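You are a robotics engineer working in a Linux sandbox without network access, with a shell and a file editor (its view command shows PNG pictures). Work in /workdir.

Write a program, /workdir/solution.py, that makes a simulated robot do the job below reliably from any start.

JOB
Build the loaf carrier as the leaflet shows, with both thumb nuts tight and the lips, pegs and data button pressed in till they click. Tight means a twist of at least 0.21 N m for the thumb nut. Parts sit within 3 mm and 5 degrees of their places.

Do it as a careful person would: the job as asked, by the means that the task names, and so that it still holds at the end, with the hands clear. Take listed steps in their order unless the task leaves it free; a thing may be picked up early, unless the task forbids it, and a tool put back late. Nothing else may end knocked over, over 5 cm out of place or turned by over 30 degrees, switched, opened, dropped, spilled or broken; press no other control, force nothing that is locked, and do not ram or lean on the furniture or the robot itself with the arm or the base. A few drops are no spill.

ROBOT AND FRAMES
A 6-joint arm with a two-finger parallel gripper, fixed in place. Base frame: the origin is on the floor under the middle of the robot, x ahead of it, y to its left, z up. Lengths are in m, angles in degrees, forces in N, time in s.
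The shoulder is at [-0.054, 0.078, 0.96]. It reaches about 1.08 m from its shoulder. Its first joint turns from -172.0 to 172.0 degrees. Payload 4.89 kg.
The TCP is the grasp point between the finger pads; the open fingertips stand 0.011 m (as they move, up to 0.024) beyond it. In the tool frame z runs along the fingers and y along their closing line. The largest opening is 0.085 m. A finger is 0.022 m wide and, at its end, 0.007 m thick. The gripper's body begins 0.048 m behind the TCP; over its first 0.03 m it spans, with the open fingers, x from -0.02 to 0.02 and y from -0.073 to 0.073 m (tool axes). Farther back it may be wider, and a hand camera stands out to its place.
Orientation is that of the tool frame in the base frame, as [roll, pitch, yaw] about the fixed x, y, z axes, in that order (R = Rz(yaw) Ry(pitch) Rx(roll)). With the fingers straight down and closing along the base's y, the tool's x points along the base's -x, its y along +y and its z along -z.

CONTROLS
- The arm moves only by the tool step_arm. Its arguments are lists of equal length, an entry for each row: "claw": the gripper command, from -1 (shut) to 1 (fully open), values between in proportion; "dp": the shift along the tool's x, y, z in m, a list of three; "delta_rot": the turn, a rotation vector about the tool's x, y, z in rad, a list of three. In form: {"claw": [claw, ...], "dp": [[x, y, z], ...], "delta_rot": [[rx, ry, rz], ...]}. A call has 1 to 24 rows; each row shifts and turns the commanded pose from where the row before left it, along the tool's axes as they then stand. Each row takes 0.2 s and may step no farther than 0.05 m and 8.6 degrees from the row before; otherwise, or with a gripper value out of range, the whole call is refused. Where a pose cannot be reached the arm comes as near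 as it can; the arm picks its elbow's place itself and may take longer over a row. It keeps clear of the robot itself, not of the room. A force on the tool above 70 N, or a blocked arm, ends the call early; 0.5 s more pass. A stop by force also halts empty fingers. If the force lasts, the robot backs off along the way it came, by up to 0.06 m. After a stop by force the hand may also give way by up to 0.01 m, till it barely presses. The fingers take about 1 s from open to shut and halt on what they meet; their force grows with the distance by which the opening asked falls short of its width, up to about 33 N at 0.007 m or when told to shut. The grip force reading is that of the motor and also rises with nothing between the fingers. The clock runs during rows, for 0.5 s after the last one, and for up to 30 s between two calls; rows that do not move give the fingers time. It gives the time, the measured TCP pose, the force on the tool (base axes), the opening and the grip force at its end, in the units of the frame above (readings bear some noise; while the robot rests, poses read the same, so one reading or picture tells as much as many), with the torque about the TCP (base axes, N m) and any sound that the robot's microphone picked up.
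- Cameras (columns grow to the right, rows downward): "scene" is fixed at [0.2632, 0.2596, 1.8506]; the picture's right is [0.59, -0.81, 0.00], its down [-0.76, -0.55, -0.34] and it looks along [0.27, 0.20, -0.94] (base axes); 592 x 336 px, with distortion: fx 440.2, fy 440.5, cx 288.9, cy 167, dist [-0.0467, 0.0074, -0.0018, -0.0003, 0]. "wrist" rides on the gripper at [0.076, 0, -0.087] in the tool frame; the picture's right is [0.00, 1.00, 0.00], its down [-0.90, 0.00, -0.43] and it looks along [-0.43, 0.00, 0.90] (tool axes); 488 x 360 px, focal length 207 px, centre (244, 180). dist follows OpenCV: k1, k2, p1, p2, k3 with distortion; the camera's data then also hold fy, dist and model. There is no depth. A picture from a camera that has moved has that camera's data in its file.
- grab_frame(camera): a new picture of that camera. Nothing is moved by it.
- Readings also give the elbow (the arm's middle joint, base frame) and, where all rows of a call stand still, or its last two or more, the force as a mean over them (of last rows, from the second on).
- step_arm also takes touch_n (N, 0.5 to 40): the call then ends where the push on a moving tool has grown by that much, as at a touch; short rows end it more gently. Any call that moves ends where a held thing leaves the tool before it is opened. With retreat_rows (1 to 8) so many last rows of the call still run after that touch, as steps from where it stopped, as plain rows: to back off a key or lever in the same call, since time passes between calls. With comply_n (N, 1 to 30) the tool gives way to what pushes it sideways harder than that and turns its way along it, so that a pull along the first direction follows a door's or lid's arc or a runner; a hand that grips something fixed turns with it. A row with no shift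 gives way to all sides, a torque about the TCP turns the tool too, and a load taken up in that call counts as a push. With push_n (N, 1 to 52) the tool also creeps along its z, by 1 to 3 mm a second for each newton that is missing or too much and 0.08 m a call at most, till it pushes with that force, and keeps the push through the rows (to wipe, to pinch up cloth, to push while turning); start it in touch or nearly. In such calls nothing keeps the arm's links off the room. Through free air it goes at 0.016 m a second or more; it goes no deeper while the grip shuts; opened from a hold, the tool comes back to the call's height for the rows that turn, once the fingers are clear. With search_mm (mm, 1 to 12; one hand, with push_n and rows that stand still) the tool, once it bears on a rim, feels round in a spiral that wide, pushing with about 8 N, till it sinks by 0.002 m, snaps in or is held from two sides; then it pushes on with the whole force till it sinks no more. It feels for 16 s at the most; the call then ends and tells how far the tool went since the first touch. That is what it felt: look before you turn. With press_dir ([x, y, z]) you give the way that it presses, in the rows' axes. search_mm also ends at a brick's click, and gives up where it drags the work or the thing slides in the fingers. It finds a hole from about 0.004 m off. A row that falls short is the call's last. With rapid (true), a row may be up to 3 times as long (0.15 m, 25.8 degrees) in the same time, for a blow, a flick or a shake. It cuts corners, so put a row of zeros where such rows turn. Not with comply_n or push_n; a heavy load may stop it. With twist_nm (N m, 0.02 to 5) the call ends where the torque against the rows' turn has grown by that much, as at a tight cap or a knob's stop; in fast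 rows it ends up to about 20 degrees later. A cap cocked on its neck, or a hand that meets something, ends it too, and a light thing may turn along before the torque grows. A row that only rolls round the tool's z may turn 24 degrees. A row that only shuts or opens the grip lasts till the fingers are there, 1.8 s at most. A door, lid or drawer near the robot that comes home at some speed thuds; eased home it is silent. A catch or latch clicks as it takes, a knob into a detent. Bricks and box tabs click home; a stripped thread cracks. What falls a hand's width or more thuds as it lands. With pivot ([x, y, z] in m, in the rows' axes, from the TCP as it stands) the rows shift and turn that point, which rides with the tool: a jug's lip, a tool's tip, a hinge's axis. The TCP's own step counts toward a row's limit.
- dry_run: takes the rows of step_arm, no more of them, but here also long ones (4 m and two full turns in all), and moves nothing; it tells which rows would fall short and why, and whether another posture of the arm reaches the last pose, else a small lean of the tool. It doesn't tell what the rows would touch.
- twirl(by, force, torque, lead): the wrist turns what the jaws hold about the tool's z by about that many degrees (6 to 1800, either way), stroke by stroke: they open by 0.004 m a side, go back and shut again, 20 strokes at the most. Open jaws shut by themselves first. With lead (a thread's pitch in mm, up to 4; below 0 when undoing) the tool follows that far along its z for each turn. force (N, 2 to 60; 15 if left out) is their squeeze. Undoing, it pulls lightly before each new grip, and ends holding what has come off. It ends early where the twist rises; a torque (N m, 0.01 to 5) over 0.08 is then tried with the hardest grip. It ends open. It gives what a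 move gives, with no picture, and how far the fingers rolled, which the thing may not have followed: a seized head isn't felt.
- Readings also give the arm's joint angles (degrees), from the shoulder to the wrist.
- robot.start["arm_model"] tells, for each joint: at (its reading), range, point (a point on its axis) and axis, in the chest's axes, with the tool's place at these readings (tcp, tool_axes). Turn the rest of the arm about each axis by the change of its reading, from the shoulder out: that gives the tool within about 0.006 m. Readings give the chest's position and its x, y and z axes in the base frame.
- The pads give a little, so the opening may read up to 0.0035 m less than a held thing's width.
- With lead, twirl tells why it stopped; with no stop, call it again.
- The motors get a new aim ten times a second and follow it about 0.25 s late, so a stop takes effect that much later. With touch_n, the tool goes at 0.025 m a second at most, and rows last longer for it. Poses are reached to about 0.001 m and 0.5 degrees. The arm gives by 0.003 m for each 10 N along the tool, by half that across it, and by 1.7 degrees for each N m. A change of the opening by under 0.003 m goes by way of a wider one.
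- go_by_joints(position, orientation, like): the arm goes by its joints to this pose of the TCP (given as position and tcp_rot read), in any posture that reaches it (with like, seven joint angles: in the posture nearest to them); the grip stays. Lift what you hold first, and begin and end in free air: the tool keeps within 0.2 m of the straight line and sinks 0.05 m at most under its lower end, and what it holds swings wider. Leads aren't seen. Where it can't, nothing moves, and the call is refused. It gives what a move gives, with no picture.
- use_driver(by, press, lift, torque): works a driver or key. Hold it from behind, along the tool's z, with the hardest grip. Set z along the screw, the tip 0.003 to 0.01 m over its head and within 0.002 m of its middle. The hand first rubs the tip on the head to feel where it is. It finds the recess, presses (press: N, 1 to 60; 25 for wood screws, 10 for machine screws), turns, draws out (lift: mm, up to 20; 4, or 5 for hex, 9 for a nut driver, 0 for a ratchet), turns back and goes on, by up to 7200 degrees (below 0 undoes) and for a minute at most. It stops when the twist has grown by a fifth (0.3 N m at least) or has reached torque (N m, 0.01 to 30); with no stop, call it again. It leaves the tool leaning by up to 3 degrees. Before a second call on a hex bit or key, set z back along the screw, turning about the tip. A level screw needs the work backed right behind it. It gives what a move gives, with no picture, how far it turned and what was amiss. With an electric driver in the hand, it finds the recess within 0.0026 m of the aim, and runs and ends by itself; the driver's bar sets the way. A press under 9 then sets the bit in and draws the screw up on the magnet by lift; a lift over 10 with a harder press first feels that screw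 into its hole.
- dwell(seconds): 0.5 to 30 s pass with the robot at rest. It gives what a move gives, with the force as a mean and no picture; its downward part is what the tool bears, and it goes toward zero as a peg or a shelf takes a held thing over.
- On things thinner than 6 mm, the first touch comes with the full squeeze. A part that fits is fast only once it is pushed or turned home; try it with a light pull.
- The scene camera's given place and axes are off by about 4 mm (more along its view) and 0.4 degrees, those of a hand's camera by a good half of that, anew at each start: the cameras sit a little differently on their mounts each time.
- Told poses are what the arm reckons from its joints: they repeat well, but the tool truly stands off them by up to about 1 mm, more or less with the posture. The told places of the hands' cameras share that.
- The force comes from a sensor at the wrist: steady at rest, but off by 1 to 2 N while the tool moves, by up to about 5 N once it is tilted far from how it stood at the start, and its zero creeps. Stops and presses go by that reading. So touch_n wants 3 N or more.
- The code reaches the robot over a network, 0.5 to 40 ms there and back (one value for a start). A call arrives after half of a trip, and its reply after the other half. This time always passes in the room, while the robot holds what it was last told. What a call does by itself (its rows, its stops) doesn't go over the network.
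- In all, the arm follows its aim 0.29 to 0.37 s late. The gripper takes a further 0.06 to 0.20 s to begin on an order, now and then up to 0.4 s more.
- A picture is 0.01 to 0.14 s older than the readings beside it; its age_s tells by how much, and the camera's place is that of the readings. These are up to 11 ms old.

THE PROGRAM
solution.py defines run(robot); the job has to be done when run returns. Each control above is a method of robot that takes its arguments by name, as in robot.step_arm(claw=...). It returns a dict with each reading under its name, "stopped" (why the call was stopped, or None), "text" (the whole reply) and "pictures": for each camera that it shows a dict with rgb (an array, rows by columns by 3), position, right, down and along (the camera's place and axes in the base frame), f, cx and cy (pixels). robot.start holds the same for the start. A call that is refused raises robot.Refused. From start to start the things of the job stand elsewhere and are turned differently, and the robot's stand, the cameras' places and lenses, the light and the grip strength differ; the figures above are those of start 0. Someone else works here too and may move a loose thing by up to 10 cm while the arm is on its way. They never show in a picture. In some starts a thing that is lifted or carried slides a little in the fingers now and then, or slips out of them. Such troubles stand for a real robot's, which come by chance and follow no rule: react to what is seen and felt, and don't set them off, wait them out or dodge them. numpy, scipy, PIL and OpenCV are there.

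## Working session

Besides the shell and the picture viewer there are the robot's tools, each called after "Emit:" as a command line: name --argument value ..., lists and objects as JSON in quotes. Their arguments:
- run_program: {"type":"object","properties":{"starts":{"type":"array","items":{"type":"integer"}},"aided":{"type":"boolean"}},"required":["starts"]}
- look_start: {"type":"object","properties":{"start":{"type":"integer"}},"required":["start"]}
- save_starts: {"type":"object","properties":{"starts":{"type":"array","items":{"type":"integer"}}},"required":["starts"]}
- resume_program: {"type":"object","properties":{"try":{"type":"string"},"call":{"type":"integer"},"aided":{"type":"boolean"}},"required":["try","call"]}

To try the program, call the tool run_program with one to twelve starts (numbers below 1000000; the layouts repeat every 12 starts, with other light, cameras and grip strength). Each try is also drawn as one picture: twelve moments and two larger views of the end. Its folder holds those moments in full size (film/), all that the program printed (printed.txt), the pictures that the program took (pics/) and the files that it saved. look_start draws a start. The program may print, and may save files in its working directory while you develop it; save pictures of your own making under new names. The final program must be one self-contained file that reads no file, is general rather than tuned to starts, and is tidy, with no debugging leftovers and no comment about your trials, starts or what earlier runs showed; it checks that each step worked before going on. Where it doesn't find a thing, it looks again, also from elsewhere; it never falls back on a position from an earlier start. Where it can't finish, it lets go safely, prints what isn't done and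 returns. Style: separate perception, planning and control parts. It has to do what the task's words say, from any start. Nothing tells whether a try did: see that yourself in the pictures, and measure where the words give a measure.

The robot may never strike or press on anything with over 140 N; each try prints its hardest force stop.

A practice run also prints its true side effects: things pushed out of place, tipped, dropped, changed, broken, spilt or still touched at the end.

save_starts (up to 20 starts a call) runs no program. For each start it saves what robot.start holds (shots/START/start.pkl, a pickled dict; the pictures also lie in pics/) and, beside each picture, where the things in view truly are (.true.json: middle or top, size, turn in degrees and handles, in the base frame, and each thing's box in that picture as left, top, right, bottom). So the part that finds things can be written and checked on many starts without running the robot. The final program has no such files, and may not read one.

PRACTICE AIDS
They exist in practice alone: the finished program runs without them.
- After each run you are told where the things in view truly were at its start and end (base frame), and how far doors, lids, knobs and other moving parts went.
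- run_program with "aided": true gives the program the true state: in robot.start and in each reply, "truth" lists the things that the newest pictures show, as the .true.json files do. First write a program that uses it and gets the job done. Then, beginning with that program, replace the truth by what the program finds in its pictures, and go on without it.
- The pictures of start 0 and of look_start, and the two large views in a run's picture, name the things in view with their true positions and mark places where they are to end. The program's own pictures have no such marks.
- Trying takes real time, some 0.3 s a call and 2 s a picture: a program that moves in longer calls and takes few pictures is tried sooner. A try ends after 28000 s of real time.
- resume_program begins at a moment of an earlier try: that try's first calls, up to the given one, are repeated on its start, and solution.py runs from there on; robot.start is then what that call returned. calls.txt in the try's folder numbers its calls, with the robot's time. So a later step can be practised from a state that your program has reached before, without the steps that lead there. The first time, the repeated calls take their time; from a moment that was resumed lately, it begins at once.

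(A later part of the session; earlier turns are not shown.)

```bash
cd /workdir; cat src/00_head.py src/10_geometry.py src/20_parts.py
```

```text
"""Builds the loaf carrier."""

import itertools
from collections import namedtuple
from functools import cached_property, lru_cache

import cv2
import numpy as np
from scipy import ndimage
from scipy.spatial import cKDTree
from scipy.spatial.transform import Rotation

# ======================================================================
# Geometry: frames and solids
# ======================================================================

X, Y, Z = np.eye(3)


def unit(v):
    v = np.asarray(v, float)
    return v / np.maximum(np.linalg.norm(v, axis=-1, keepdims=True), 1e-12)


def turn(axis, degrees):
    return Rotation.from_rotvec(unit(axis) * np.radians(degrees)).as_matrix()


def pose(p=(0, 0, 0), R=None):
    T = np.eye(4)
    T[:3, 3] = p
    if R is not None:
        T[:3, :3] = R
    return T


def inverse(T):
    return pose(-T[:3, :3].T @ T[:3, 3], T[:3, :3].T)


def apply(T, points):
    return np.asarray(points, float) @ T[:3, :3].T + T[:3, 3]


def shifted(T, by):
    return pose(T[:3, 3] + by, T[:3, :3])


def turned(T, axis, degrees, about=None):
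    """T turned about an axis through a point (its own origin by default)."""
    about = T[:3, 3] if about is None else np.asarray(about, float)
    R = turn(axis, degrees)
    return pose(about + R @ (T[:3, 3] - about), R @ T[:3, :3])


def angle_between(a, b):
    return float(np.degrees(np.arccos(np.clip(unit(a) @ unit(b), -1, 1))))


def rotation_between(a, b):
    """The smallest rotation that takes direction a to direction b."""
    axis = np.cross(unit(a), unit(b))
    if np.linalg.norm(axis) < 1e-9:
        axis = np.cross(a, X if abs(unit(a)[0]) < 0.9 else Z)
    return turn(axis, angle_between(a, b))


def gap(A, B):
    """Distance (m) and angle (degrees) between two poses."""
    angle = Rotation.from_matrix(A[:3, :3].T @ B[:3, :3]).magnitude()
    return float(np.linalg.norm(A[:3, 3] - B[:3, 3])), float(np.degrees(angle))


def blend(A, B, s):
    spin = Rotation.from_matrix(A[:3, :3].T @ B[:3, :3]).as_rotvec()
    return pose(A[:3, 3] + s * (B[:3, 3] - A[:3, 3]),
                A[:3, :3] @ Rotation.from_rotvec(s * spin).as_matrix())


def heading(v):
    return float(np.degrees(np.arctan2(v[1], v[0])))


def wrap(degrees, period=360.0):
    return (degrees + period / 2) % period - period / 2


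class Solids:
    """A set of boxes and upright cylinders, each in a frame of its own."""

    def __init__(self, frames=(), halves=(), rounds=()):
        self.frames = np.array(frames, float).reshape(-1, 4, 4)
        self.halves = np.array(halves, float).reshape(-1, 3)
        self.rounds = np.array(rounds, bool).reshape(-1)

    def __len__(self):
        return len(self.rounds)

    @staticmethod
    def join(sets):
        sets = list(sets) or [Solids()]
        return Solids(np.concatenate([s.frames for s in sets]),
                      np.concatenate([s.halves for s in sets]),
                      np.concatenate([s.rounds for s in sets]))

    def moved(self, T):
        return Solids(T @ self.frames, self.halves, self.rounds)

    def grown(self, by):
        return Solids(self.frames, np.maximum(self.halves + by, 1e-5), self.rounds)

    def subset(self, keep):
        return Solids(self.frames[keep], self.halves[keep], self.rounds[keep])

    def near(self, point, radius):
        return self.subset(self.distances([point])[:, 0] < radius)

    def _local(self, points):
        offsets = np.asarray(points, float)[None] - self.frames[:, None, :3, 3]
        return offsets @ self.frames[:, :3, :3]

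    def distances(self, points):
        """Signed distance from each solid (rows) to each point (columns)."""
        q = np.abs(self._local(points))
        d = q - self.halves[:, None]
        r = self.rounds
        d[r, :, 0] = np.hypot(q[r, :, 0], q[r, :, 1]) - self.halves[r, None, 0]
        d[r, :, 1] = -1.0
        outside = np.maximum(d, 0)
        return np.sqrt(np.einsum('spk,spk->sp', outside, outside)) + np.minimum(d.max(axis=2), 0)

    def distance(self, points):
        if not len(self):
            return np.full(len(points), 1.0)
        return self.distances(points).min(axis=0)

    def hide(self, eye, points):
        """Tells for each point whether a solid lies between it and the eye."""
        if not len(self) or not len(points):
            return np.zeros(len(points), bool)
        o = self._local([eye])
        d = self._local(points) - o
        d[np.abs(d) < 1e-12] = 1e-12
        h = self.halves[:, None]
        a, b = (-h - o) / d, (h - o) / d
        enter, leave = np.minimum(a, b), np.maximum(a, b)
        r = self.rounds
        qa = (d[r, :, :2] ** 2).sum(axis=2)
        qb = (d[r, :, :2] * o[r, :, :2]).sum(axis=2)
        qc = (o[r, :, :2] ** 2).sum(axis=2) - h[r, :, 0] ** 2
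        disc = qb ** 2 - qa * qc
        root = np.sqrt(np.maximum(disc, 0))
        enter[r, :, 0] = np.where(disc > 0, (-qb - root) / qa, 2.0)
        leave[r, :, 0] = (-qb + root) / qa
        enter, leave = enter.max(axis=2), leave.min(axis=2)
        return ((enter < leave) & (enter < 1) & (leave > 0)).any(axis=0)

    def skin(self, spacing):
        """Points spread over the surfaces."""
        out = []
        for T, h, is_round in zip(self.frames, self.halves, self.rounds):
            ticks = [np.linspace(-e, e, int(np.ceil(2 * e / spacing)) + 1) for e in h]
            grid = np.stack(np.meshgrid(*ticks, indexing='ij'), -1).reshape(-1, 3)
            grid = grid[(np.abs(np.abs(grid) - h) < 1e-9).any(axis=1)]
            if is_round:
                reach = np.abs(grid[:, :2]).max(axis=1, keepdims=True)
                grid[:, :2] = unit(grid[:, :2]) * reach
            out.append(apply(T, grid))
        return np.concatenate(out)


class Shape:
    """A rigid part: solids for contact and occlusion, edges for fitting it to pictures."""

    SPACING = 0.003

    def __init__(self):
        self.solids = Solids()
        self.points = np.zeros((0, 3))
        self.tangents = np.zeros((0, 3))
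        self.inward = np.zeros((0, 3))      # on a hole's rim: the way into the hole
        self.tubes = []

    def _edges(self, points, tangents, inward=0.0):
        self.points = np.vstack([self.points, points])
        self.tangents = np.vstack([self.tangents, np.broadcast_to(tangents, points.shape)])
        self.inward = np.vstack([self.inward, np.broadcast_to(inward, points.shape)])
        return self

    def solid(self, T, half, is_round=False):
        self.solids = Solids.join([self.solids, Solids([T], [half], [is_round])])
        return self

    def block(self, low, high):
        low, high = np.array(low, float), np.array(high, float)
        return self.solid(pose((low + high) / 2), np.abs(high - low) / 2)

    def line(self, a, b, spacing=None):
        a, b = np.array(a, float), np.array(b, float)
        n = max(2, int(round(np.linalg.norm(b - a) / (spacing or self.SPACING))))
        s = (np.arange(n) + 1.0) / (n + 1)
        return self._edges(a + s[:, None] * (b - a), unit(b - a))

    def loop(self, corners, spacing=None):
        for a, b in zip(corners, np.roll(corners, -1, axis=0)):
            self.line(a, b, spacing)
        return self

    def prism(self, corners, depth, spacing=None):
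        corners = np.array(corners, float)
        self.loop(corners, spacing).loop(corners + depth, spacing)
        for c in corners:
            self.line(c, c + depth, spacing)
        return self

    def box(self, low, high, spacing=None):
        (a, b, c), (d, e, f) = low, high
        self.prism([(a, b, c), (d, b, c), (d, e, c), (a, e, c)], (0, 0, f - c), spacing)
        return self.block(low, high)

    def circle(self, x, y, z, r, hole=False):
        n = int(np.clip(2 * np.pi * r / 0.002, 14, 40))
        a = (np.arange(n) + 0.5) * 2 * np.pi / n
        out = np.stack([np.cos(a), np.sin(a), 0 * a], 1)
        return self._edges((x, y, z) + r * out, np.cross(Z, out), -out if hole else 0.0)

    def hole(self, x, y, z, r):
        return self.circle(x, y, z, r, hole=True)

    def cylinder(self, x, y, z0, z1, r, rims=(True, True)):
        for z, shown in zip((z0, z1), rims):
            if shown:
                self.circle(x, y, z, r)
        self.tubes.append((x, y, z0, z1, r))
        return self.solid(pose((x, y, (z0 + z1) / 2)), (r, r, (z1 - z0) / 2), True)

    def add(self, other, T):
        """Takes in another shape that stands upright at T."""
        self.solids = Solids.join([self.solids, other.solids.moved(T)])
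        self.tubes += [(*apply(T, (x, y, z0)), z1 + T[2, 3], r) for x, y, z0, z1, r in other.tubes]
        R = T[:3, :3].T
        return self._edges(apply(T, other.points), other.tangents @ R, other.inward @ R)

    @cached_property
    def skin(self):
        return self.solids.skin(0.005)

    @cached_property
    def middle(self):
        return np.mean(self.extent(np.eye(3)), axis=0)

    def extent(self, R):
        """The lowest and highest coordinates of the shape, turned by R."""
        points = self.skin @ R.T
        return points.min(axis=0), points.max(axis=0)

    def outline(self, eye):
        """Edge points, tangents and hole directions as seen from an eye in the part's frame."""
        points, tangents, inward = [self.points], [self.tangents], [self.inward]
        for x, y, z0, z1, r in self.tubes:
            away = eye[:2] - (x, y)
            far = np.linalg.norm(away)
            if far < 1.5 * r:
                continue
            n = max(2, int(round((z1 - z0) / self.SPACING)))
            heights = z0 + (z1 - z0) * (np.arange(n) + 1.0) / (n + 1)
            for side in (-1, 1):
                a = np.arctan2(away[1], away[0]) + side * np.arccos(r / far)
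                points.append(np.stack([np.full(n, x + r * np.cos(a)),
                                        np.full(n, y + r * np.sin(a)), heights], 1))
                tangents.append(np.tile(Z, (n, 1)))
                inward.append(np.zeros((n, 3)))
        return np.vstack(points), np.vstack(tangents), np.vstack(inward)


# ======================================================================
# Parts: their shapes and their places on the carrier floor
# ======================================================================
# The floor's frame lies in the middle of its top face, x toward the fence, z up.

BENCH_Z = 0.74
PLATE = 0.016                       # thickness of the floor and of the racks
REST_HEIGHT = 0.012
FENCE_X, LIP_X, SLOT_X, DOWEL_X = 0.046, -0.057, -0.004, -0.044
END_Y, SLOT_Y, LIP_Y, PIN_Y = 0.196, 0.064, 0.128, 0.034
ROD_YS = (0.16, 0.096, 0.032, -0.032, -0.096, -0.16)
RAIL_Z, RAIL_TOP, TIE_TOP = 0.116, 0.124, 0.141
PIN_HEIGHT, DOWEL_HEIGHT, TIP_LENGTH, STUB = 0.011, 0.016, 0.011, 0.007
NUT_BOSS, NUT_HEIGHT = 0.007, 0.019


def floor_shape():
    s = Shape().box((-0.066, -0.204, -PLATE), (0.066, 0.204, 0), 0.006)
    for y in ROD_YS:
        s.hole(FENCE_X, y, 0, 0.0042)
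    for side in (-1, 1):
        s.loop([(SLOT_X + a * 0.0254, side * SLOT_Y + b * 0.0054, 0)
                for a, b in ((-1, -1), (1, -1), (1, 1), (-1, 1))])
        s.cylinder(FENCE_X, side * END_Y, 0, TIE_TOP, 0.004, rims=(False, True))
        s.cylinder(DOWEL_X, side * END_Y, 0, DOWEL_HEIGHT, 0.003, rims=(False, True))
        for y in (-LIP_Y, 0, LIP_Y):
            s.cylinder(LIP_X, y + side * PIN_Y, 0, PIN_HEIGHT, 0.0025, rims=(False, False))
    return s


def lip_shape():
    s = Shape().box((-0.007, -0.048, 0), (0.007, 0.048, 0.016))
    for y, z in itertools.product((-PIN_Y, PIN_Y), (0, 0.016)):
        s.hole(0, y, z, 0.0027)
    return s


def divider_shape():
    half = [(0.025, -0.011), (0.025, 0), (0.04, 0), (0.04, 0.062), (0.028, 0.074)]
    corners = half + [(-x, z) for x, z in reversed(half)]
    s = Shape().prism([(x, -0.005, z) for x, z in corners], (0, 0.01, 0))
    s.block((-0.04, -0.005, 0), (0.04, 0.005, 0.062))
    s.block((-0.028, -0.005, -0.0), (0.028, 0.005, 0.074))
    s.block((-0.025, -0.005, -0.011), (0.025, 0.005, 0.001))
    for side in (-1, 1):
        s.solid(pose((side * 0.028, 0, 0.062), turn(Y, 45)), (0.00848, 0.005, 0.00848))
    return s


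def end_plate_shape():
    corners = [(-0.066, 0), (0.066, 0), (0.066, 0.116), (-0.022, 0.116), (-0.022, 0.076),
               (-0.066, 0.076)]
    s = Shape().prism([(x, -0.008, z) for x, z in corners], (0, 0.016, 0))
    s.block((-0.066, -0.008, 0), (0.066, 0.008, 0.076))
    s.block((-0.022, -0.008, 0), (0.066, 0.008, 0.116))
    for z in (0, 0.116):
        s.hole(FENCE_X, 0, z, 0.0044)
    for z in (0, 0.076):
        s.hole(DOWEL_X, 0, z, 0.0034)
    return s


def rod_shape():
    s = Shape().cylinder(0, 0, 0, RAIL_Z, 0.006)
    s.cylinder(0, 0, RAIL_Z - 0.001, RAIL_Z + 0.006, 0.004, rims=(False, False))
    s.cylinder(0, 0, -0.006, 0.001, 0.004, rims=(False, False))
    for z in (-TIP_LENGTH, RAIL_Z + TIP_LENGTH):
        s.circle(0, 0, z, 0.0022)
    return s.solid(pose((0, 0, RAIL_Z / 2)), (0.0022, 0.0022, RAIL_Z / 2 + TIP_LENGTH), True)


def rail_shape():
    s = Shape().box((-0.02, -0.204, 0), (0.02, 0.204, 0.008), 0.006)
    holes = [(y, 0.00465) for y in ROD_YS + (-END_Y, END_Y)]
    for y, r in holes + [(-SLOT_Y, 0.00415), (SLOT_Y, 0.00415), (0, 0.00565)]:
        s.hole(0, y, 0.008, r)
    return s


def nut_shape():
    s = Shape().cylinder(0, 0, NUT_BOSS, NUT_HEIGHT, 0.0158)
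    s.cylinder(0, 0, 0, NUT_BOSS + 0.001, 0.008, rims=(True, False))
    return s.hole(0, 0, NUT_HEIGHT, 0.0039).hole(0, 0, 0, 0.0039)


def peg_shape():
    s = Shape().cylinder(0, 0, -STUB, 0.001, 0.003, rims=(False, False))
    s.cylinder(0, 0, 0, 0.004, 0.01).cylinder(0, 0, 0.003, 0.015, 0.0064, rims=(False, False))
    s.cylinder(0, 0, 0.014, 0.025, 0.01).circle(0, 0, 0.028, 0.007)
    return s.solid(pose((0, 0, 0.0265)), (0.007, 0.007, 0.0015), True)


def button_shape():
    s = Shape().cylinder(0, 0, -STUB, 0.001, 0.0045, rims=(False, False))
    s.cylinder(0, 0, 0, 0.0143, 0.012).circle(0, 0, 0.016, 0.0105)
    return s.solid(pose((0, 0, 0.015)), (0.0105, 0.0105, 0.001), True)


def plate_rack_shape():
    return Shape().box((-0.152, -0.075, -PLATE), (0.152, 0.075, 0), 0.006)


def rod_rack_shape():
    s = Shape().box((-0.13, -0.082, -PLATE), (0.13, 0.082, 0), 0.006)
    return s.hole(-0.03, -0.058, 0, 0.0042).hole(-0.03, 0, 0, 0.0057).hole(-0.03, 0.058, 0, 0.0042)


def rest_shape():
    s = Shape().block((-0.006, -0.125, -0.012), (0.006, 0.125, -0.004))
    for y in (-0.128, 0.128):
        s.box((-0.031, y - 0.005, -0.012), (0.031, y + 0.005, 0))
    return s


def leaflet_shape():
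    """The leaflet leans back on a stand; the frame lies in the middle of its lower edge."""
    lean = turn(Y, 30)
    s = Shape().loop([lean @ (0, y, z) for y, z in
                      ((-0.21, 0), (0.21, 0), (0.21, 0.297), (-0.21, 0.297))], 0.01)
    s.solid(pose(lean @ (0.003, 0, 0.1485), lean), (0.003, 0.21, 0.1485))
    return s.block((0.008, -0.21, 0), (0.16, 0.21, 0.005))


SHAPES = {'floor': floor_shape(), 'lip': lip_shape(), 'divider': divider_shape(),
          'end plate': end_plate_shape(), 'rod': rod_shape(), 'rail': rail_shape(),
          'nut': nut_shape(), 'peg': peg_shape(), 'button': button_shape(),
          'plate rack': plate_rack_shape(), 'rod rack': rod_rack_shape(),
          'rest': rest_shape(), 'leaflet': leaflet_shape()}

SLOTS = {'plate rack': [(kind, (x, y, z)) for kind, x, z in
                        (('divider', -0.096, 0), ('end plate', 0.074, -0.012)) for y in (-0.04, 0.04)],
         'rod rack': [('rod', (x, y, 0)) for x in (0.045, 0.105) for y in (-0.058, 0, 0.058)]}

PLACES = {'lip': [(LIP_X, y, 0) for y in (LIP_Y, 0, -LIP_Y)],
          'divider': [(SLOT_X, y, 0) for y in (SLOT_Y, -SLOT_Y)],
          'end plate': [(0, y, 0) for y in (END_Y, -END_Y)],
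          'rod': [(FENCE_X, y, 0) for y in ROD_YS],
          'rail': [(FENCE_X, 0, RAIL_Z)],
          'nut': [(FENCE_X, y, RAIL_TOP) for y in (END_Y, -END_Y)],
          'button': [(FENCE_X, 0, RAIL_TOP)],
          'peg': [(FENCE_X, y, RAIL_TOP) for y in (SLOT_Y, -SLOT_Y)]}


ROUND = ('rod', 'nut', 'peg', 'button')

# The ways in which a part can rest, as the upward direction in its own frame. They are
# ranked by the number of quarter turns in the hand that it takes to set the part upright.
RESTS = {'lip': [(Z, 0), (Y, 1), (-Y, 1), (X, 2)],
         'divider': [(Z, 0), (Y, 1)],
         'end plate': [(Z, 0), (-X, 1), (Y, 2), (-Y, 2)],
         'rod': [(X, 1)],
         'rail': [(Z, 0)],
         'nut': [(Z, 0), (X, 1), (-X, 1), (-Z, 2)],
         'peg': [(Z, 0), (X, 1), (-X, 1), (-Z, 2)],
         'button': [(Z, 0), (X, 1), (-X, 1), (-Z, 2)]}


def resting(kind, up, point, yaw=0.0, level=BENCH_Z):
    """The pose of a part that rests on a level, with its middle over a point."""
    shape, R = SHAPES[kind], turn(Z, yaw) @ rotation_between(up, Z)
    middle = R @ shape.middle
    return pose((point[0] - middle[0], point[1] - middle[1], level - shape.extent(R)[0][2]), R)


# ---- the hand, in the tool frame --------------------------------------

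FULL_OPENING = 0.085
CAMERA_AT = np.array([0.076, 0, -0.087])


def fingertip_z(opening):
    """How far the fingertips stand beyond the TCP; the linkage swings them on an arc."""
    return 0.011 + np.sqrt(0.0575 ** 2 - (opening / 2 - 0.0057) ** 2) - 0.044


def _bar(shape, a, b, half_x, half_thickness):
    """A flat link between two (y, z) points."""
    a, b = np.array((0, *a)), np.array((0, *b))
    along = unit(b - a)
    shape.solid(pose((a + b) / 2, np.stack([X, np.cross(along, X), along], 1)),
                (half_x, half_thickness, np.linalg.norm(b - a) / 2))


@lru_cache(maxsize=64)
def finger_solids(opening):
    s, tip, y = Shape(), fingertip_z(opening), opening / 2
    shut = 1 - opening / FULL_OPENING
    crank = (0.063 - 0.005 * shut ** 2, -0.088 + 0.024 * shut)
    for k in (-1, 1):
        s.block((-0.011, k * y, tip - 0.0375), (0.011, k * (y + 0.0075), tip))
        s.block((-0.008, k * (y + 0.004), tip - 0.045), (0.008, k * (y + 0.0135), tip - 0.007))
        s.block((-0.014, k * (y + 0.002), tip - 0.055), (0.014, k * (y + 0.031), tip - 0.04))
        _bar(s, (k * 0.013, -0.077), (k * (y + 0.008), tip - 0.044), 0.02, 0.007)
        _bar(s, (k * crank[0], crank[1] - 0.004), (k * (y + 0.025), tip - 0.045), 0.014, 0.007)
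        _bar(s, (k * 0.03, -0.083), (k * crank[0], crank[1]), 0.014, 0.008)
    return s.solids


def palm_solids():
    s = Shape().solid(pose((0, 0, -0.125)), (0.038, 0.038, 0.03), True)
    s.block((-0.031, -0.042, -0.1), (0.031, 0.042, -0.07))
    s.block((-0.02, -0.028, -0.075), (0.02, 0.028, -0.047))
    return s.solids


def camera_solids():
    R = turn(Y, -25.5)
    s = Shape().solid(pose((0.0825, 0, -0.1), R), (0.015, 0.022, 0.015))
    return s.solid(pose((0.058, 0, -0.114), R), (0.025, 0.012, 0.005)).solids


PALM, CAMERA_BODY = palm_solids(), camera_solids()
```

```bash
cd /workdir; cat src/30_fit.py src/40_find.py
```

```text
# ======================================================================
# Perception, part 1: pictures and the fitting of shapes to them
# ======================================================================

class Thing:
    """A thing in the room. While it is held, `grip` is its pose in the tool frame."""

    def __init__(self, kind, T, state='loose', shape=None):
        self.kind, self.T, self.state = kind, T, state
        self.shape = shape or SHAPES[kind]
        self.grip = None
        self.place = None           # its place on the floor, once it is mounted
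        self.support = 0.0          # share of its visible edges that the last fit found

    @property
    def p(self):
        return self.T[:3, 3]

    @property
    def middle(self):
        return apply(self.T, self.shape.middle)

    def pose_in(self, view):
        return self.T if self.grip is None else view.tool @ self.grip

    def solids(self, view=None):
        return self.shape.solids.moved(self.T if view is None else self.pose_in(view))


class Mount:
    """How the hand's camera truly sits, relative to its told pose."""

    def __init__(self):
        self.error = np.eye(4)


class View:
    """One picture of the hand's camera with the tool's pose and opening."""

    def __init__(self, picture, tool, opening, mount):
        axes = np.stack([picture[k] for k in ('right', 'down', 'along')], 1)
        self.told = pose(picture['position'], Rotation.from_matrix(axes).as_matrix())
        self.tool, self.opening, self.mount = tool, round(float(opening), 4), mount
        self.f, self.centre = picture['f'], np.array([picture['cx'], picture['cy']]) - PIXEL_ORIGIN
        self.rgb = np.ascontiguousarray(picture['rgb'][:, :, :3])
        self.size = np.array(self.rgb.shape[1::-1])
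        self._slopes = self._hand = self.colours = None

    @property
    def camera(self):
        return self.told @ self.mount.error

    @property
    def eye(self):
        return self.camera[:3, 3]

    def project(self, points):
        """Pixel coordinates and depth."""
        q = apply(inverse(self.camera), points)
        depth = np.maximum(q[..., 2], 1e-3)
        return self.centre + self.f * q[..., :2] / depth[..., None], q[..., 2]

    def rays(self, pixels):
        xy = (np.asarray(pixels, float) - self.centre) / self.f
        return np.concatenate([xy, np.ones_like(xy[..., :1])], -1) @ self.camera[:3, :3].T

    def on_level(self, pixels, z):
        d = self.rays(pixels)
        return self.eye + d * ((z - self.eye[2]) / np.minimum(d[..., 2], -1e-3))[..., None]

    def inside(self, pixels, depth, border=4):
        return (depth > 0.02) & ((pixels > border) & (pixels < self.size - 1 - border)).all(axis=-1)

    def hand(self):
        """The hand's solids in the base frame."""
        return Solids.join([finger_solids(self.opening), PALM]).moved(self.tool)

    def hand_mask(self):
        """The pixels that the hand covers, with a rim."""
        if self._hand is None:
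            self._hand = self.cover(self.hand().grown(0.002))
        return self._hand

    def cover(self, solids):
        """The pixels that some solids cover."""
        mask = np.zeros(self.rgb.shape[:2], np.uint8)
        a = np.arange(12) * np.pi / 6
        ring = np.stack([np.cos(a), np.sin(a)], 1)
        drum = np.array([(x, y, z) for x, y in ring for z in (-1, 1)])
        cube = np.array(list(itertools.product((-1, 1), repeat=3)))
        for T, half, is_round in zip(solids.frames, solids.halves, solids.rounds):
            pixels, depth = self.project(apply(T, half * (drum if is_round else cube)))
            if (depth > 0.004).sum() >= 3:
                hull = cv2.convexHull(np.round(pixels[depth > 0.004].clip(-9000, 9000) * 4)
                                      .astype(np.int32))
                cv2.fillConvexPoly(mask, hull, 1, shift=2)
        return mask > 0

    def slopes(self, pixels, normals):
        """The colour's slope across and along edges with the given normals."""
        if self._slopes is None:
            image = self.rgb.astype(np.float32)
            self._slopes = [ndimage.gaussian_filter(image, (0.8, 0.8, 0), order=order)
                            for order in ((0, 1, 0), (1, 0, 0))]
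        gx, gy = (sample(g, pixels, cv2.INTER_CUBIC) for g in self._slopes)
        nx, ny = normals[..., :1], normals[..., 1:]
        return gx * nx + gy * ny, gy * nx - gx * ny

    def forget(self):
        self._slopes = None


PIXEL_ORIGIN = 0.5


def sample(image, pixels, method=cv2.INTER_LINEAR):
    shape = pixels.shape[:-1]
    flat = pixels.reshape(-1, 2).astype(np.float32)
    count = len(flat)
    flat = np.concatenate([flat, np.zeros((-count % 256 or (0 if count else 256), 2), np.float32)])
    out = cv2.remap(image, flat.reshape(-1, 256, 2), None, method)
    return out.reshape((-1,) + image.shape[2:])[:count].reshape(shape + image.shape[2:])


class Edges:
    """The edge points of one thing that one view should show."""

    def __init__(self, thing, view, others):
        self.thing, self.view = thing, view
        T, eye = thing.pose_in(view), view.eye
        local, tangents, inward = thing.shape.outline(apply(inverse(T), eye))
        points = apply(T, local)
        pixels, depth = view.project(points)
        keep = np.flatnonzero(view.inside(pixels, depth))
        if len(keep):
            nearer = points[keep] + 0.0012 * unit(eye - points[keep])
            blockers = [thing.solids(view).grown(-0.0002)]
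            blockers += [o.solids(view).grown(0.0003) for o in others if o is not thing]
            blockers.append(view.hand().grown(0.0012))
            keep = keep[~Solids.join(blockers).hide(eye, nearer)]
        points, pixels = points[keep], pixels[keep]
        along = view.project(points + 1e-4 * tangents[keep] @ T[:3, :3].T)[0] - pixels
        self.normals = unit(along)[:, ::-1] * (1, -1)
        into = view.project(points + 1e-4 * inward[keep] @ T[:3, :3].T)[0] - pixels
        self.dark_side = np.sign((into * self.normals).sum(axis=1)) * inward[keep].any(axis=1)
        self.local = local[keep]
        self.weight = self._distinctness(pixels)

    def _distinctness(self, pixels):
        """Edges with a parallel one close beside them blur together and count little."""
        weight = np.ones(len(pixels))
        if len(pixels) > 1:
            i, j = cKDTree(pixels).query_pairs(5.0, output_type='ndarray').T
            across = np.abs(((pixels[i] - pixels[j]) * self.normals[i]).sum(axis=1))
            parallel = np.abs((self.normals[i] * self.normals[j]).sum(axis=1)) > 0.97
            close = parallel & (across > 0.5) & (across < 2.8)
            close &= (self.dark_side[i] == 0) | (self.dark_side[j] == 0)
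            weight[i[close]] = weight[j[close]] = 0.15
        return weight

    def __len__(self):
        return len(self.local)

    def strength(self, pixels):
        """Edge strength at pixels (..., point, 2), zero where the edge runs another way."""
        across, along = self.view.slopes(pixels, self.normals)
        size = np.sqrt((across ** 2).mean(axis=-1))
        wrong = self.dark_side * across.mean(axis=-1) > 0
        return np.where(wrong | (np.sqrt((along ** 2).mean(axis=-1)) > 0.9 * size), 0, size)

    def scores(self, poses):
        """For each pose of the thing, how many of the points lie on edges of the picture."""
        points = self.local @ poses[:, :3, :3].transpose(0, 2, 1) + poses[:, None, :3, 3]
        s = self.strength(self.view.project(points)[0])
        return (np.maximum(s - 0.8, 0) / (s + 2.5)) @ self.weight

    def match(self, radius):
        """Looks along each normal for the picture's edge."""
        pixels = self.view.project(apply(self.thing.pose_in(self.view), self.local))[0]
        steps = np.arange(-radius - 0.5, radius + 0.51, 0.5)
        s = self.strength(pixels + steps[:, None, None] * self.normals)
        peak = (s[1:-1] >= s[:-2]) & (s[1:-1] > s[2:]) & (s[1:-1] > 1.5)
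        merit = peak * np.sqrt(s[1:-1]) * np.exp(-(steps[1:-1, None] / radius) ** 2)
        k, n = merit.argmax(axis=0) + 1, np.arange(len(self))
        a, b, c = s[k - 1, n], s[k, n], s[k + 1, n]
        offset = steps[k] + 0.25 * np.clip((a - c) / np.minimum(a - 2 * b + c, -1e-6), -1, 1)
        self.target = pixels + offset[:, None] * self.normals
        self.found = merit.max(axis=0) > 0
        self.trust = self.found * self.weight * np.minimum(b / 8, 1) ** 2
        self.offset = offset

    def equations(self):
        """Residuals (pixels) and their slopes by the thing's pose and by the camera's."""
        view, T = self.view, self.thing.pose_in(self.view)
        points = apply(T, self.local)
        q = apply(inverse(view.camera), points)
        xy = q[:, :2] / q[:, 2:]
        residual = ((view.centre + view.f * xy - self.target) * self.normals).sum(axis=1)
        d = np.column_stack([self.normals, -(self.normals * xy).sum(axis=1)]) * view.f / q[:, 2:]
        d_local = d @ view.camera[:3, :3].T @ T[:3, :3]
        return (residual, np.hstack([d_local, np.cross(self.local, d_local)]),
                -np.hstack([d, np.cross(q, d)]))


def nudged(T, step):
    return T @ pose(step[:3], Rotation.from_rotvec(step[3:]).as_matrix())


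def difference(T0, T):
    D = inverse(T0) @ T
    return np.r_[D[:3, 3], Rotation.from_matrix(D[:3, :3]).as_rotvec()]


def freedom(shift, angle, axes=None, pivot=(0, 0, 0)):
    """Prior information on a pose: how far (m, degrees) it may move along and about
    some axes through a pivot, both given in the thing's own frame."""
    sigma = np.r_[np.broadcast_to(shift, 3), np.radians(np.broadcast_to(angle, 3))]
    A = np.eye(3) if axes is None else np.asarray(axes).T
    to_axes = np.block([[A, -A @ np.cross(np.eye(3), pivot)], [np.zeros((3, 3)), A]])
    scaled = to_axes / np.maximum(sigma, 1e-6)[:, None]
    return scaled.T @ scaled


def on_bench(thing, shift=0.02, spin=20.0, rise=0.0, tilt=0.0):
    """Prior for a thing that can slide and spin on a level surface."""
    return freedom((shift, shift, rise), (tilt, tilt, spin), axes=thing.T[:3, :3].T,
                   pivot=apply(inverse(thing.T), thing.middle))


EDGE_NOISE = 0.8        # pixels; generous, as neighbouring points err alike


def fit(priors, views, others=(), radii=(5, 3, 2, 1.5), mount=None):
    """Moves the things in `priors` till their edges lie on those in the views.
    With `mount` the camera's seat is fitted too. Sets each thing's `support` and `seen`."""
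    things = list(priors)
    slot = {t: slice(6 * i, 6 * i + 6) for i, t in enumerate(things)}
    n = 6 * len(things) + 6
    seat = slice(n - 6, n)
    state = lambda t: t.T if t.grip is None else t.grip
    first = {t: state(t) for t in things}
    everything = list(dict.fromkeys([*others, *things]))
    for round_, radius in enumerate(radii):
        if round_ % 2 == 0:
            edges = [Edges(t, v, everything) for v in views for t in things]
            edges = [e for e in edges if len(e)]
        for e in edges:
            e.match(radius)
        for _ in range(3):
            H, g = np.zeros((n, n)), np.zeros(n)
            for t in things:
                H[slot[t], slot[t]] = priors[t]
                g[slot[t]] = priors[t] @ difference(first[t], state(t))
            H[seat, seat] = freedom(0.003, 0.4) if mount else np.eye(6)
            if mount:
                g[seat] = H[seat, seat] @ difference(np.eye(4), mount.error)
            for e in edges:
                residual, by_thing, by_camera = e.equations()
                w = e.trust / (1 + (residual / (0.3 * radius)) ** 2) / EDGE_NOISE ** 2
                J = np.hstack([by_thing, by_camera * bool(mount)])
                index = np.r_[slot[e.thing], seat]
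                H[np.ix_(index, index)] += J.T @ (w[:, None] * J)
                g[index] += J.T @ (w * residual)
            step = -np.linalg.solve(H, g)
            for t in things:
                if t.grip is None:
                    t.T = nudged(t.T, step[slot[t]])
                else:
                    t.grip = nudged(t.grip, step[slot[t]])
            if mount:
                mount.error = nudged(mount.error, step[seat])
    spread = np.linalg.inv(H)
    for t in things:
        own = [e for e in edges if e.thing is t]
        t.seen = sum(e.weight.sum() for e in own)
        hits = sum((e.weight * e.found * (np.abs(e.equations()[0]) < 0.9)).sum() for e in own)
        t.support = hits / max(t.seen, 1.0)
        t.spread = spread[slot[t], slot[t]]
    return edges


def grid(*spans):
    """All combinations of offsets, from (reach, step) for each of the six coordinates."""
    ticks = [np.arange(-round(reach / step), round(reach / step) + 1) * step if reach else [0.0]
             for reach, step in spans]
    return np.array(list(itertools.product(*ticks)))


def motions(offsets, pivot):
    """Rigid motions about a pivot, from rows of shifts (m) and rotation vectors (degrees)."""
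    M = np.tile(np.eye(4), (len(offsets), 1, 1))
    M[:, :3, :3] = Rotation.from_rotvec(np.radians(offsets[:, 3:])).as_matrix()
    M[:, :3, 3] = pivot + offsets[:, :3] - M[:, :3, :3] @ pivot
    return M


def sweep(thing, views, others, moves, penalty=0.0):
    """Tries all the moves on a thing (in the tool frame if it is held) and keeps the best."""
    total, count = np.zeros(len(moves)), 0.0
    for view in views:
        edges = Edges(thing, view, others)
        if len(edges):
            poses = moves @ thing.T if thing.grip is None else view.tool @ moves @ thing.grip
            total += np.concatenate([edges.scores(part) for part in
                                     np.array_split(poses, len(poses) * len(edges) // 200000 + 1)])
            count += edges.weight.sum()
    best = np.argmax(total - penalty)
    if thing.grip is None:
        thing.T = moves[best] @ thing.T
    else:
        thing.grip = moves[best] @ thing.grip
    return total[best] / max(count, 1.0)


# ======================================================================
# Perception, part 2: finding things by their colours and outlines
# ======================================================================

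UNKNOWN, GREEN, LIGHT, GREY, DARK, RED, YELLOW, BLUE, OTHER = range(9)
COLOURS = {'floor': [LIGHT], 'rail': [LIGHT, BLUE], 'rod rack': [GREY, DARK], 'leaflet': [LIGHT],
           'plate rack': [GREY, DARK, BLUE, LIGHT], 'rest': [GREY, DARK], 'lip': [LIGHT],
           'divider': [BLUE], 'end plate': [LIGHT], 'rod': [GREY, DARK, LIGHT, OTHER],
           'nut': [DARK], 'peg': [RED], 'button': [YELLOW]}


def shades(view):
    """Red over green, blue over green, and green itself, all as logarithms."""
    red, green, blue = cv2.split(np.log(cv2.GaussianBlur(view.rgb.astype(np.float32), (0, 0), 0.8) + 4))
    return np.dstack([red - green, blue - green, green])


class Palette:
    """Names the colours of pixels, taking the bench's green as the reference."""

    def __init__(self, views):
        values = np.vstack([shades(v)[~v.hand_mask()][::7] for v in views])
        self.bench = np.median(values[(values[:, 0] < -0.08) & (values[:, 1] < -0.04)], axis=0)

    def of(self, view):
        if view.colours is None:
            red, blue, light = np.moveaxis(shades(view) - self.bench, 2, 0)
            neutral = np.hypot(red - 0.27, blue - 0.13) < 0.15
            view.colours = np.select(
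                [view.hand_mask(), np.hypot(red, blue) < 0.13, neutral & (light > 0.16),
                 neutral & (light > -0.38), neutral, (blue < -0.3) & (red > 0.2), red > 0.6,
                 blue > 0.3], [UNKNOWN, GREEN, LIGHT, GREY, DARK, YELLOW, RED, BLUE],
                OTHER).astype(np.uint8)
        return view.colours

    def unexplained(self, view, known):
        """The colours, without what the known things account for or may hide."""
        colours = self.of(view).copy()
        for thing in known:
            solids = thing.solids(view).grown(0.0025)
            own = np.isin(colours, COLOURS[thing.kind]) | (thing.kind == 'leaflet')
            colours[view.cover(solids) & own] = UNKNOWN if thing.middle[2] > LOW + 0.02 else OTHER
        return colours

    def agreement(self, thing, views, others):
        """The share of the pixels on a thing that have its colour."""
        right = total = 0
        for view in views:
            points = apply(thing.pose_in(view), thing.shape.skin)
            points = points[::len(points) // 300 + 1]
            points += 0.15 * (thing.middle - points)
            pixels, depth = view.project(points)
            keep = view.inside(pixels, depth)
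            blockers = Solids.join(o.solids(view) for o in others if o is not thing)
            keep[keep] = ~blockers.hide(view.eye, points[keep])
            found = self.of(view)[tuple(np.round(pixels[keep]).astype(int).T[::-1])]
            right += np.isin(found, COLOURS[thing.kind]).sum()
            total += (found != UNKNOWN).sum()
        return right / max(total, 30)


LOW = BENCH_Z + PLATE       # most things on the bench have their top near this height


class Overview:
    """What several views show of a level plane, seen from above."""

    def __init__(self, views, colours, level, low, high, cell):
        self.low, self.cell = np.array(low, float), cell
        self.size = tuple(np.ceil((np.array(high) - low) / cell).astype(int))
        points = np.dstack([self.place(np.moveaxis(np.indices(self.size), 0, 2)),
                            np.full(self.size, level)])
        self.votes = np.zeros((OTHER + 1,) + self.size, np.float32)
        for view, picture in zip(views, colours):
            pixels, depth = view.project(points)
            seen = np.nonzero(view.inside(pixels, depth))
            column, row = np.round(pixels[seen]).astype(int).T
            weight = (0.3 / np.linalg.norm(points[seen] - view.eye, axis=1)) ** 3
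            self.votes[(picture[row, column],) + seen] += weight
        self.seen = self.votes[UNKNOWN + 1:].sum(axis=0)

    def place(self, index):
        return self.low + self.cell * np.asarray(index)

    def share(self, colours):
        return self.votes[colours].sum(axis=0) / (self.seen + 0.02)

    def bench(self):
        """The outline of the largest green area."""
        green = ndimage.binary_opening(self.share([GREEN]) > 0.5, iterations=2)
        labels, _ = ndimage.label(green)
        largest = labels == np.bincount(labels[green]).argmax()
        return cv2.convexHull(self.place(np.argwhere(largest)).astype(np.float32))

    def peaks(self, colours, inside, around, yaws):
        """Spots where a pattern of points has the colours inside and lacks them around;
        best first, as (score, point, yaw)."""
        share = self.share(colours)
        reach = int(np.linalg.norm(around, axis=1).max() / self.cell) + 2
        best, best_yaw = np.zeros(self.size, np.float32), np.zeros(self.size)
        for yaw in yaws:
            kernel = np.zeros((2 * reach + 1,) * 2, np.float32)
            for points, weight in ((inside, 1.0), (around, -0.8)):
                index = np.round(points @ turn(Z, yaw)[:2, :2].T / self.cell).astype(int) + reach
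                np.add.at(kernel, tuple(index.T), weight / len(points))
            score = cv2.filter2D(share, -1, kernel, borderType=cv2.BORDER_CONSTANT)
            best_yaw[score > best] = yaw
            best = np.maximum(best, score)
        top = np.argwhere((best == ndimage.maximum_filter(best, int(0.024 / self.cell) | 1)) & (best > 0.1))
        return sorted(((best[tuple(i)], self.place(i), best_yaw[tuple(i)]) for i in top),
                      key=lambda peak: -peak[0])


def footprint(kind, up):
    """Points inside and around what a resting part covers, and the yaws worth trying."""
    if kind == 'leaflet':
        points = grid((0.04, 0.004), (0.24, 0.004))
        on = (points[:, 0] > 0.015) & (np.abs(points[:, 1]) < 0.2)
        return points[on], points[points[:, 0] < -0.003], np.arange(-180, 180, 4)
    T = resting(kind, up, (0, 0))
    skin = apply(T, SHAPES[kind].skin)[:, :2]
    half = np.abs(skin).max(axis=0)
    points = grid((half[0] + 0.012, 0.002), (half[1] + 0.012, 0.002))
    far = np.maximum(cKDTree(skin).query(points)[0], 0)
    step = np.clip(0.3 / half.max(), 2, 15)
    upright = kind in ROUND and abs(up[2]) > 0.9
    return (points[far < 0.0036], points[(far > 0.005) & (far < 0.012)],
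            [0] if upright else np.arange(-90, 90, step))


def within(outline, point):
    """How far a point lies inside an outline."""
    return cv2.pointPolygonTest(outline, (float(point[0]), float(point[1])), True)


def nearest_views(views, point, count):
    """The views that show a point from nearest by."""
    def shows(view):
        pixel, depth = view.project(point)
        return view.inside(pixel, depth, 10) and not view.hand_mask()[int(pixel[1]), int(pixel[0])]
    return sorted(filter(shows, views), key=lambda v: np.linalg.norm(v.eye - point))[:count]


def slid(reach, step, rise=0.0, spin=0.0, tilt=0.0):
    """Offsets for a sweep; the angles go in steps of a third of their reach."""
    return grid((reach, step), (reach, step), (rise, step), (tilt, tilt / 2), (tilt, tilt / 2),
                (spin, spin / 3))


def directions(count):
    """Directions spread evenly over the sphere."""
    z = 1 - (2 * np.arange(count) + 1) / count
    a = np.arange(count) * np.pi * (3 - np.sqrt(5))
    return np.stack([np.sqrt(1 - z * z) * np.cos(a), np.sqrt(1 - z * z) * np.sin(a), z], 1)


STAY = np.eye(4)[None]
GOOD_MATCH = 0.55


class Finder:
    """Finds things in a set of views."""

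    def __init__(self, palette, views, known):
        self.palette, self.views, self.known = palette, views, known

    def overview(self, low, high, cell, level=LOW):
        colours = [self.palette.unexplained(v, self.known) for v in self.views]
        return Overview(self.views, colours, level, low, high, cell)

    def fixture(self, kind, overview, bench):
        """One of the large things, which lie flat on the bench; None if it is not seen."""
        found = []
        peaks = [p for p in overview.peaks(COLOURS[kind], *footprint(kind, Z)) if within(bench, p[1]) > 0.02]
        for score, point, yaw in peaks[:2]:
            for flip in (0,) if kind in ('rail', 'leaflet') else (0, 180):
                if kind == 'leaflet':
                    thing = Thing(kind, pose((*point, BENCH_Z), turn(Z, yaw)))
                else:
                    thing = Thing(kind, resting(kind, Z, point, yaw + flip,
                                                BENCH_Z + REST_HEIGHT * (kind == 'rail')))
                whole = Thing(kind, thing.T, shape=stocked(kind))
                wide = 0.04 if kind == 'leaflet' else 0.009
                sweep(whole, self.views, self.known, motions(slid(wide, wide / 4, spin=3), whole.middle))
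                fit({whole: on_bench(whole, rise=0.0005)}, self.views, self.known, (4, 2.5, 1.5))
                thing.T = whole.T
                found.append((score * sweep(whole, self.views, self.known, STAY), thing))
        match, thing = max(found, key=lambda f: f[0], default=(0, None))
        return thing if match > 0.15 else None


@lru_cache(maxsize=None)
def stocked(kind):
    """The shape of a rack together with the parts that stand in it."""
    shape = Shape().add(SHAPES[kind], np.eye(4))
    for part, slot in SLOTS.get(kind, ()):
        shape.add(SHAPES[part], pose(slot))
    return shape


class Eyes:
    """The hand's camera, and what it has made out so far."""

    def __init__(self, robot, tool):
        self.robot, self.mount = robot, Mount()
        self.seat = inverse(tool) @ View(robot.start['pictures']['wrist'], tool, 0, self.mount).told
        self.palette = self.bench = None

    def look(self):
        reply = self.robot.grab_frame(camera='wrist')
        view = View(reply['pictures']['wrist'], None, reply['width'], self.mount)
        view.tool = view.told @ inverse(self.seat)
        return view
```

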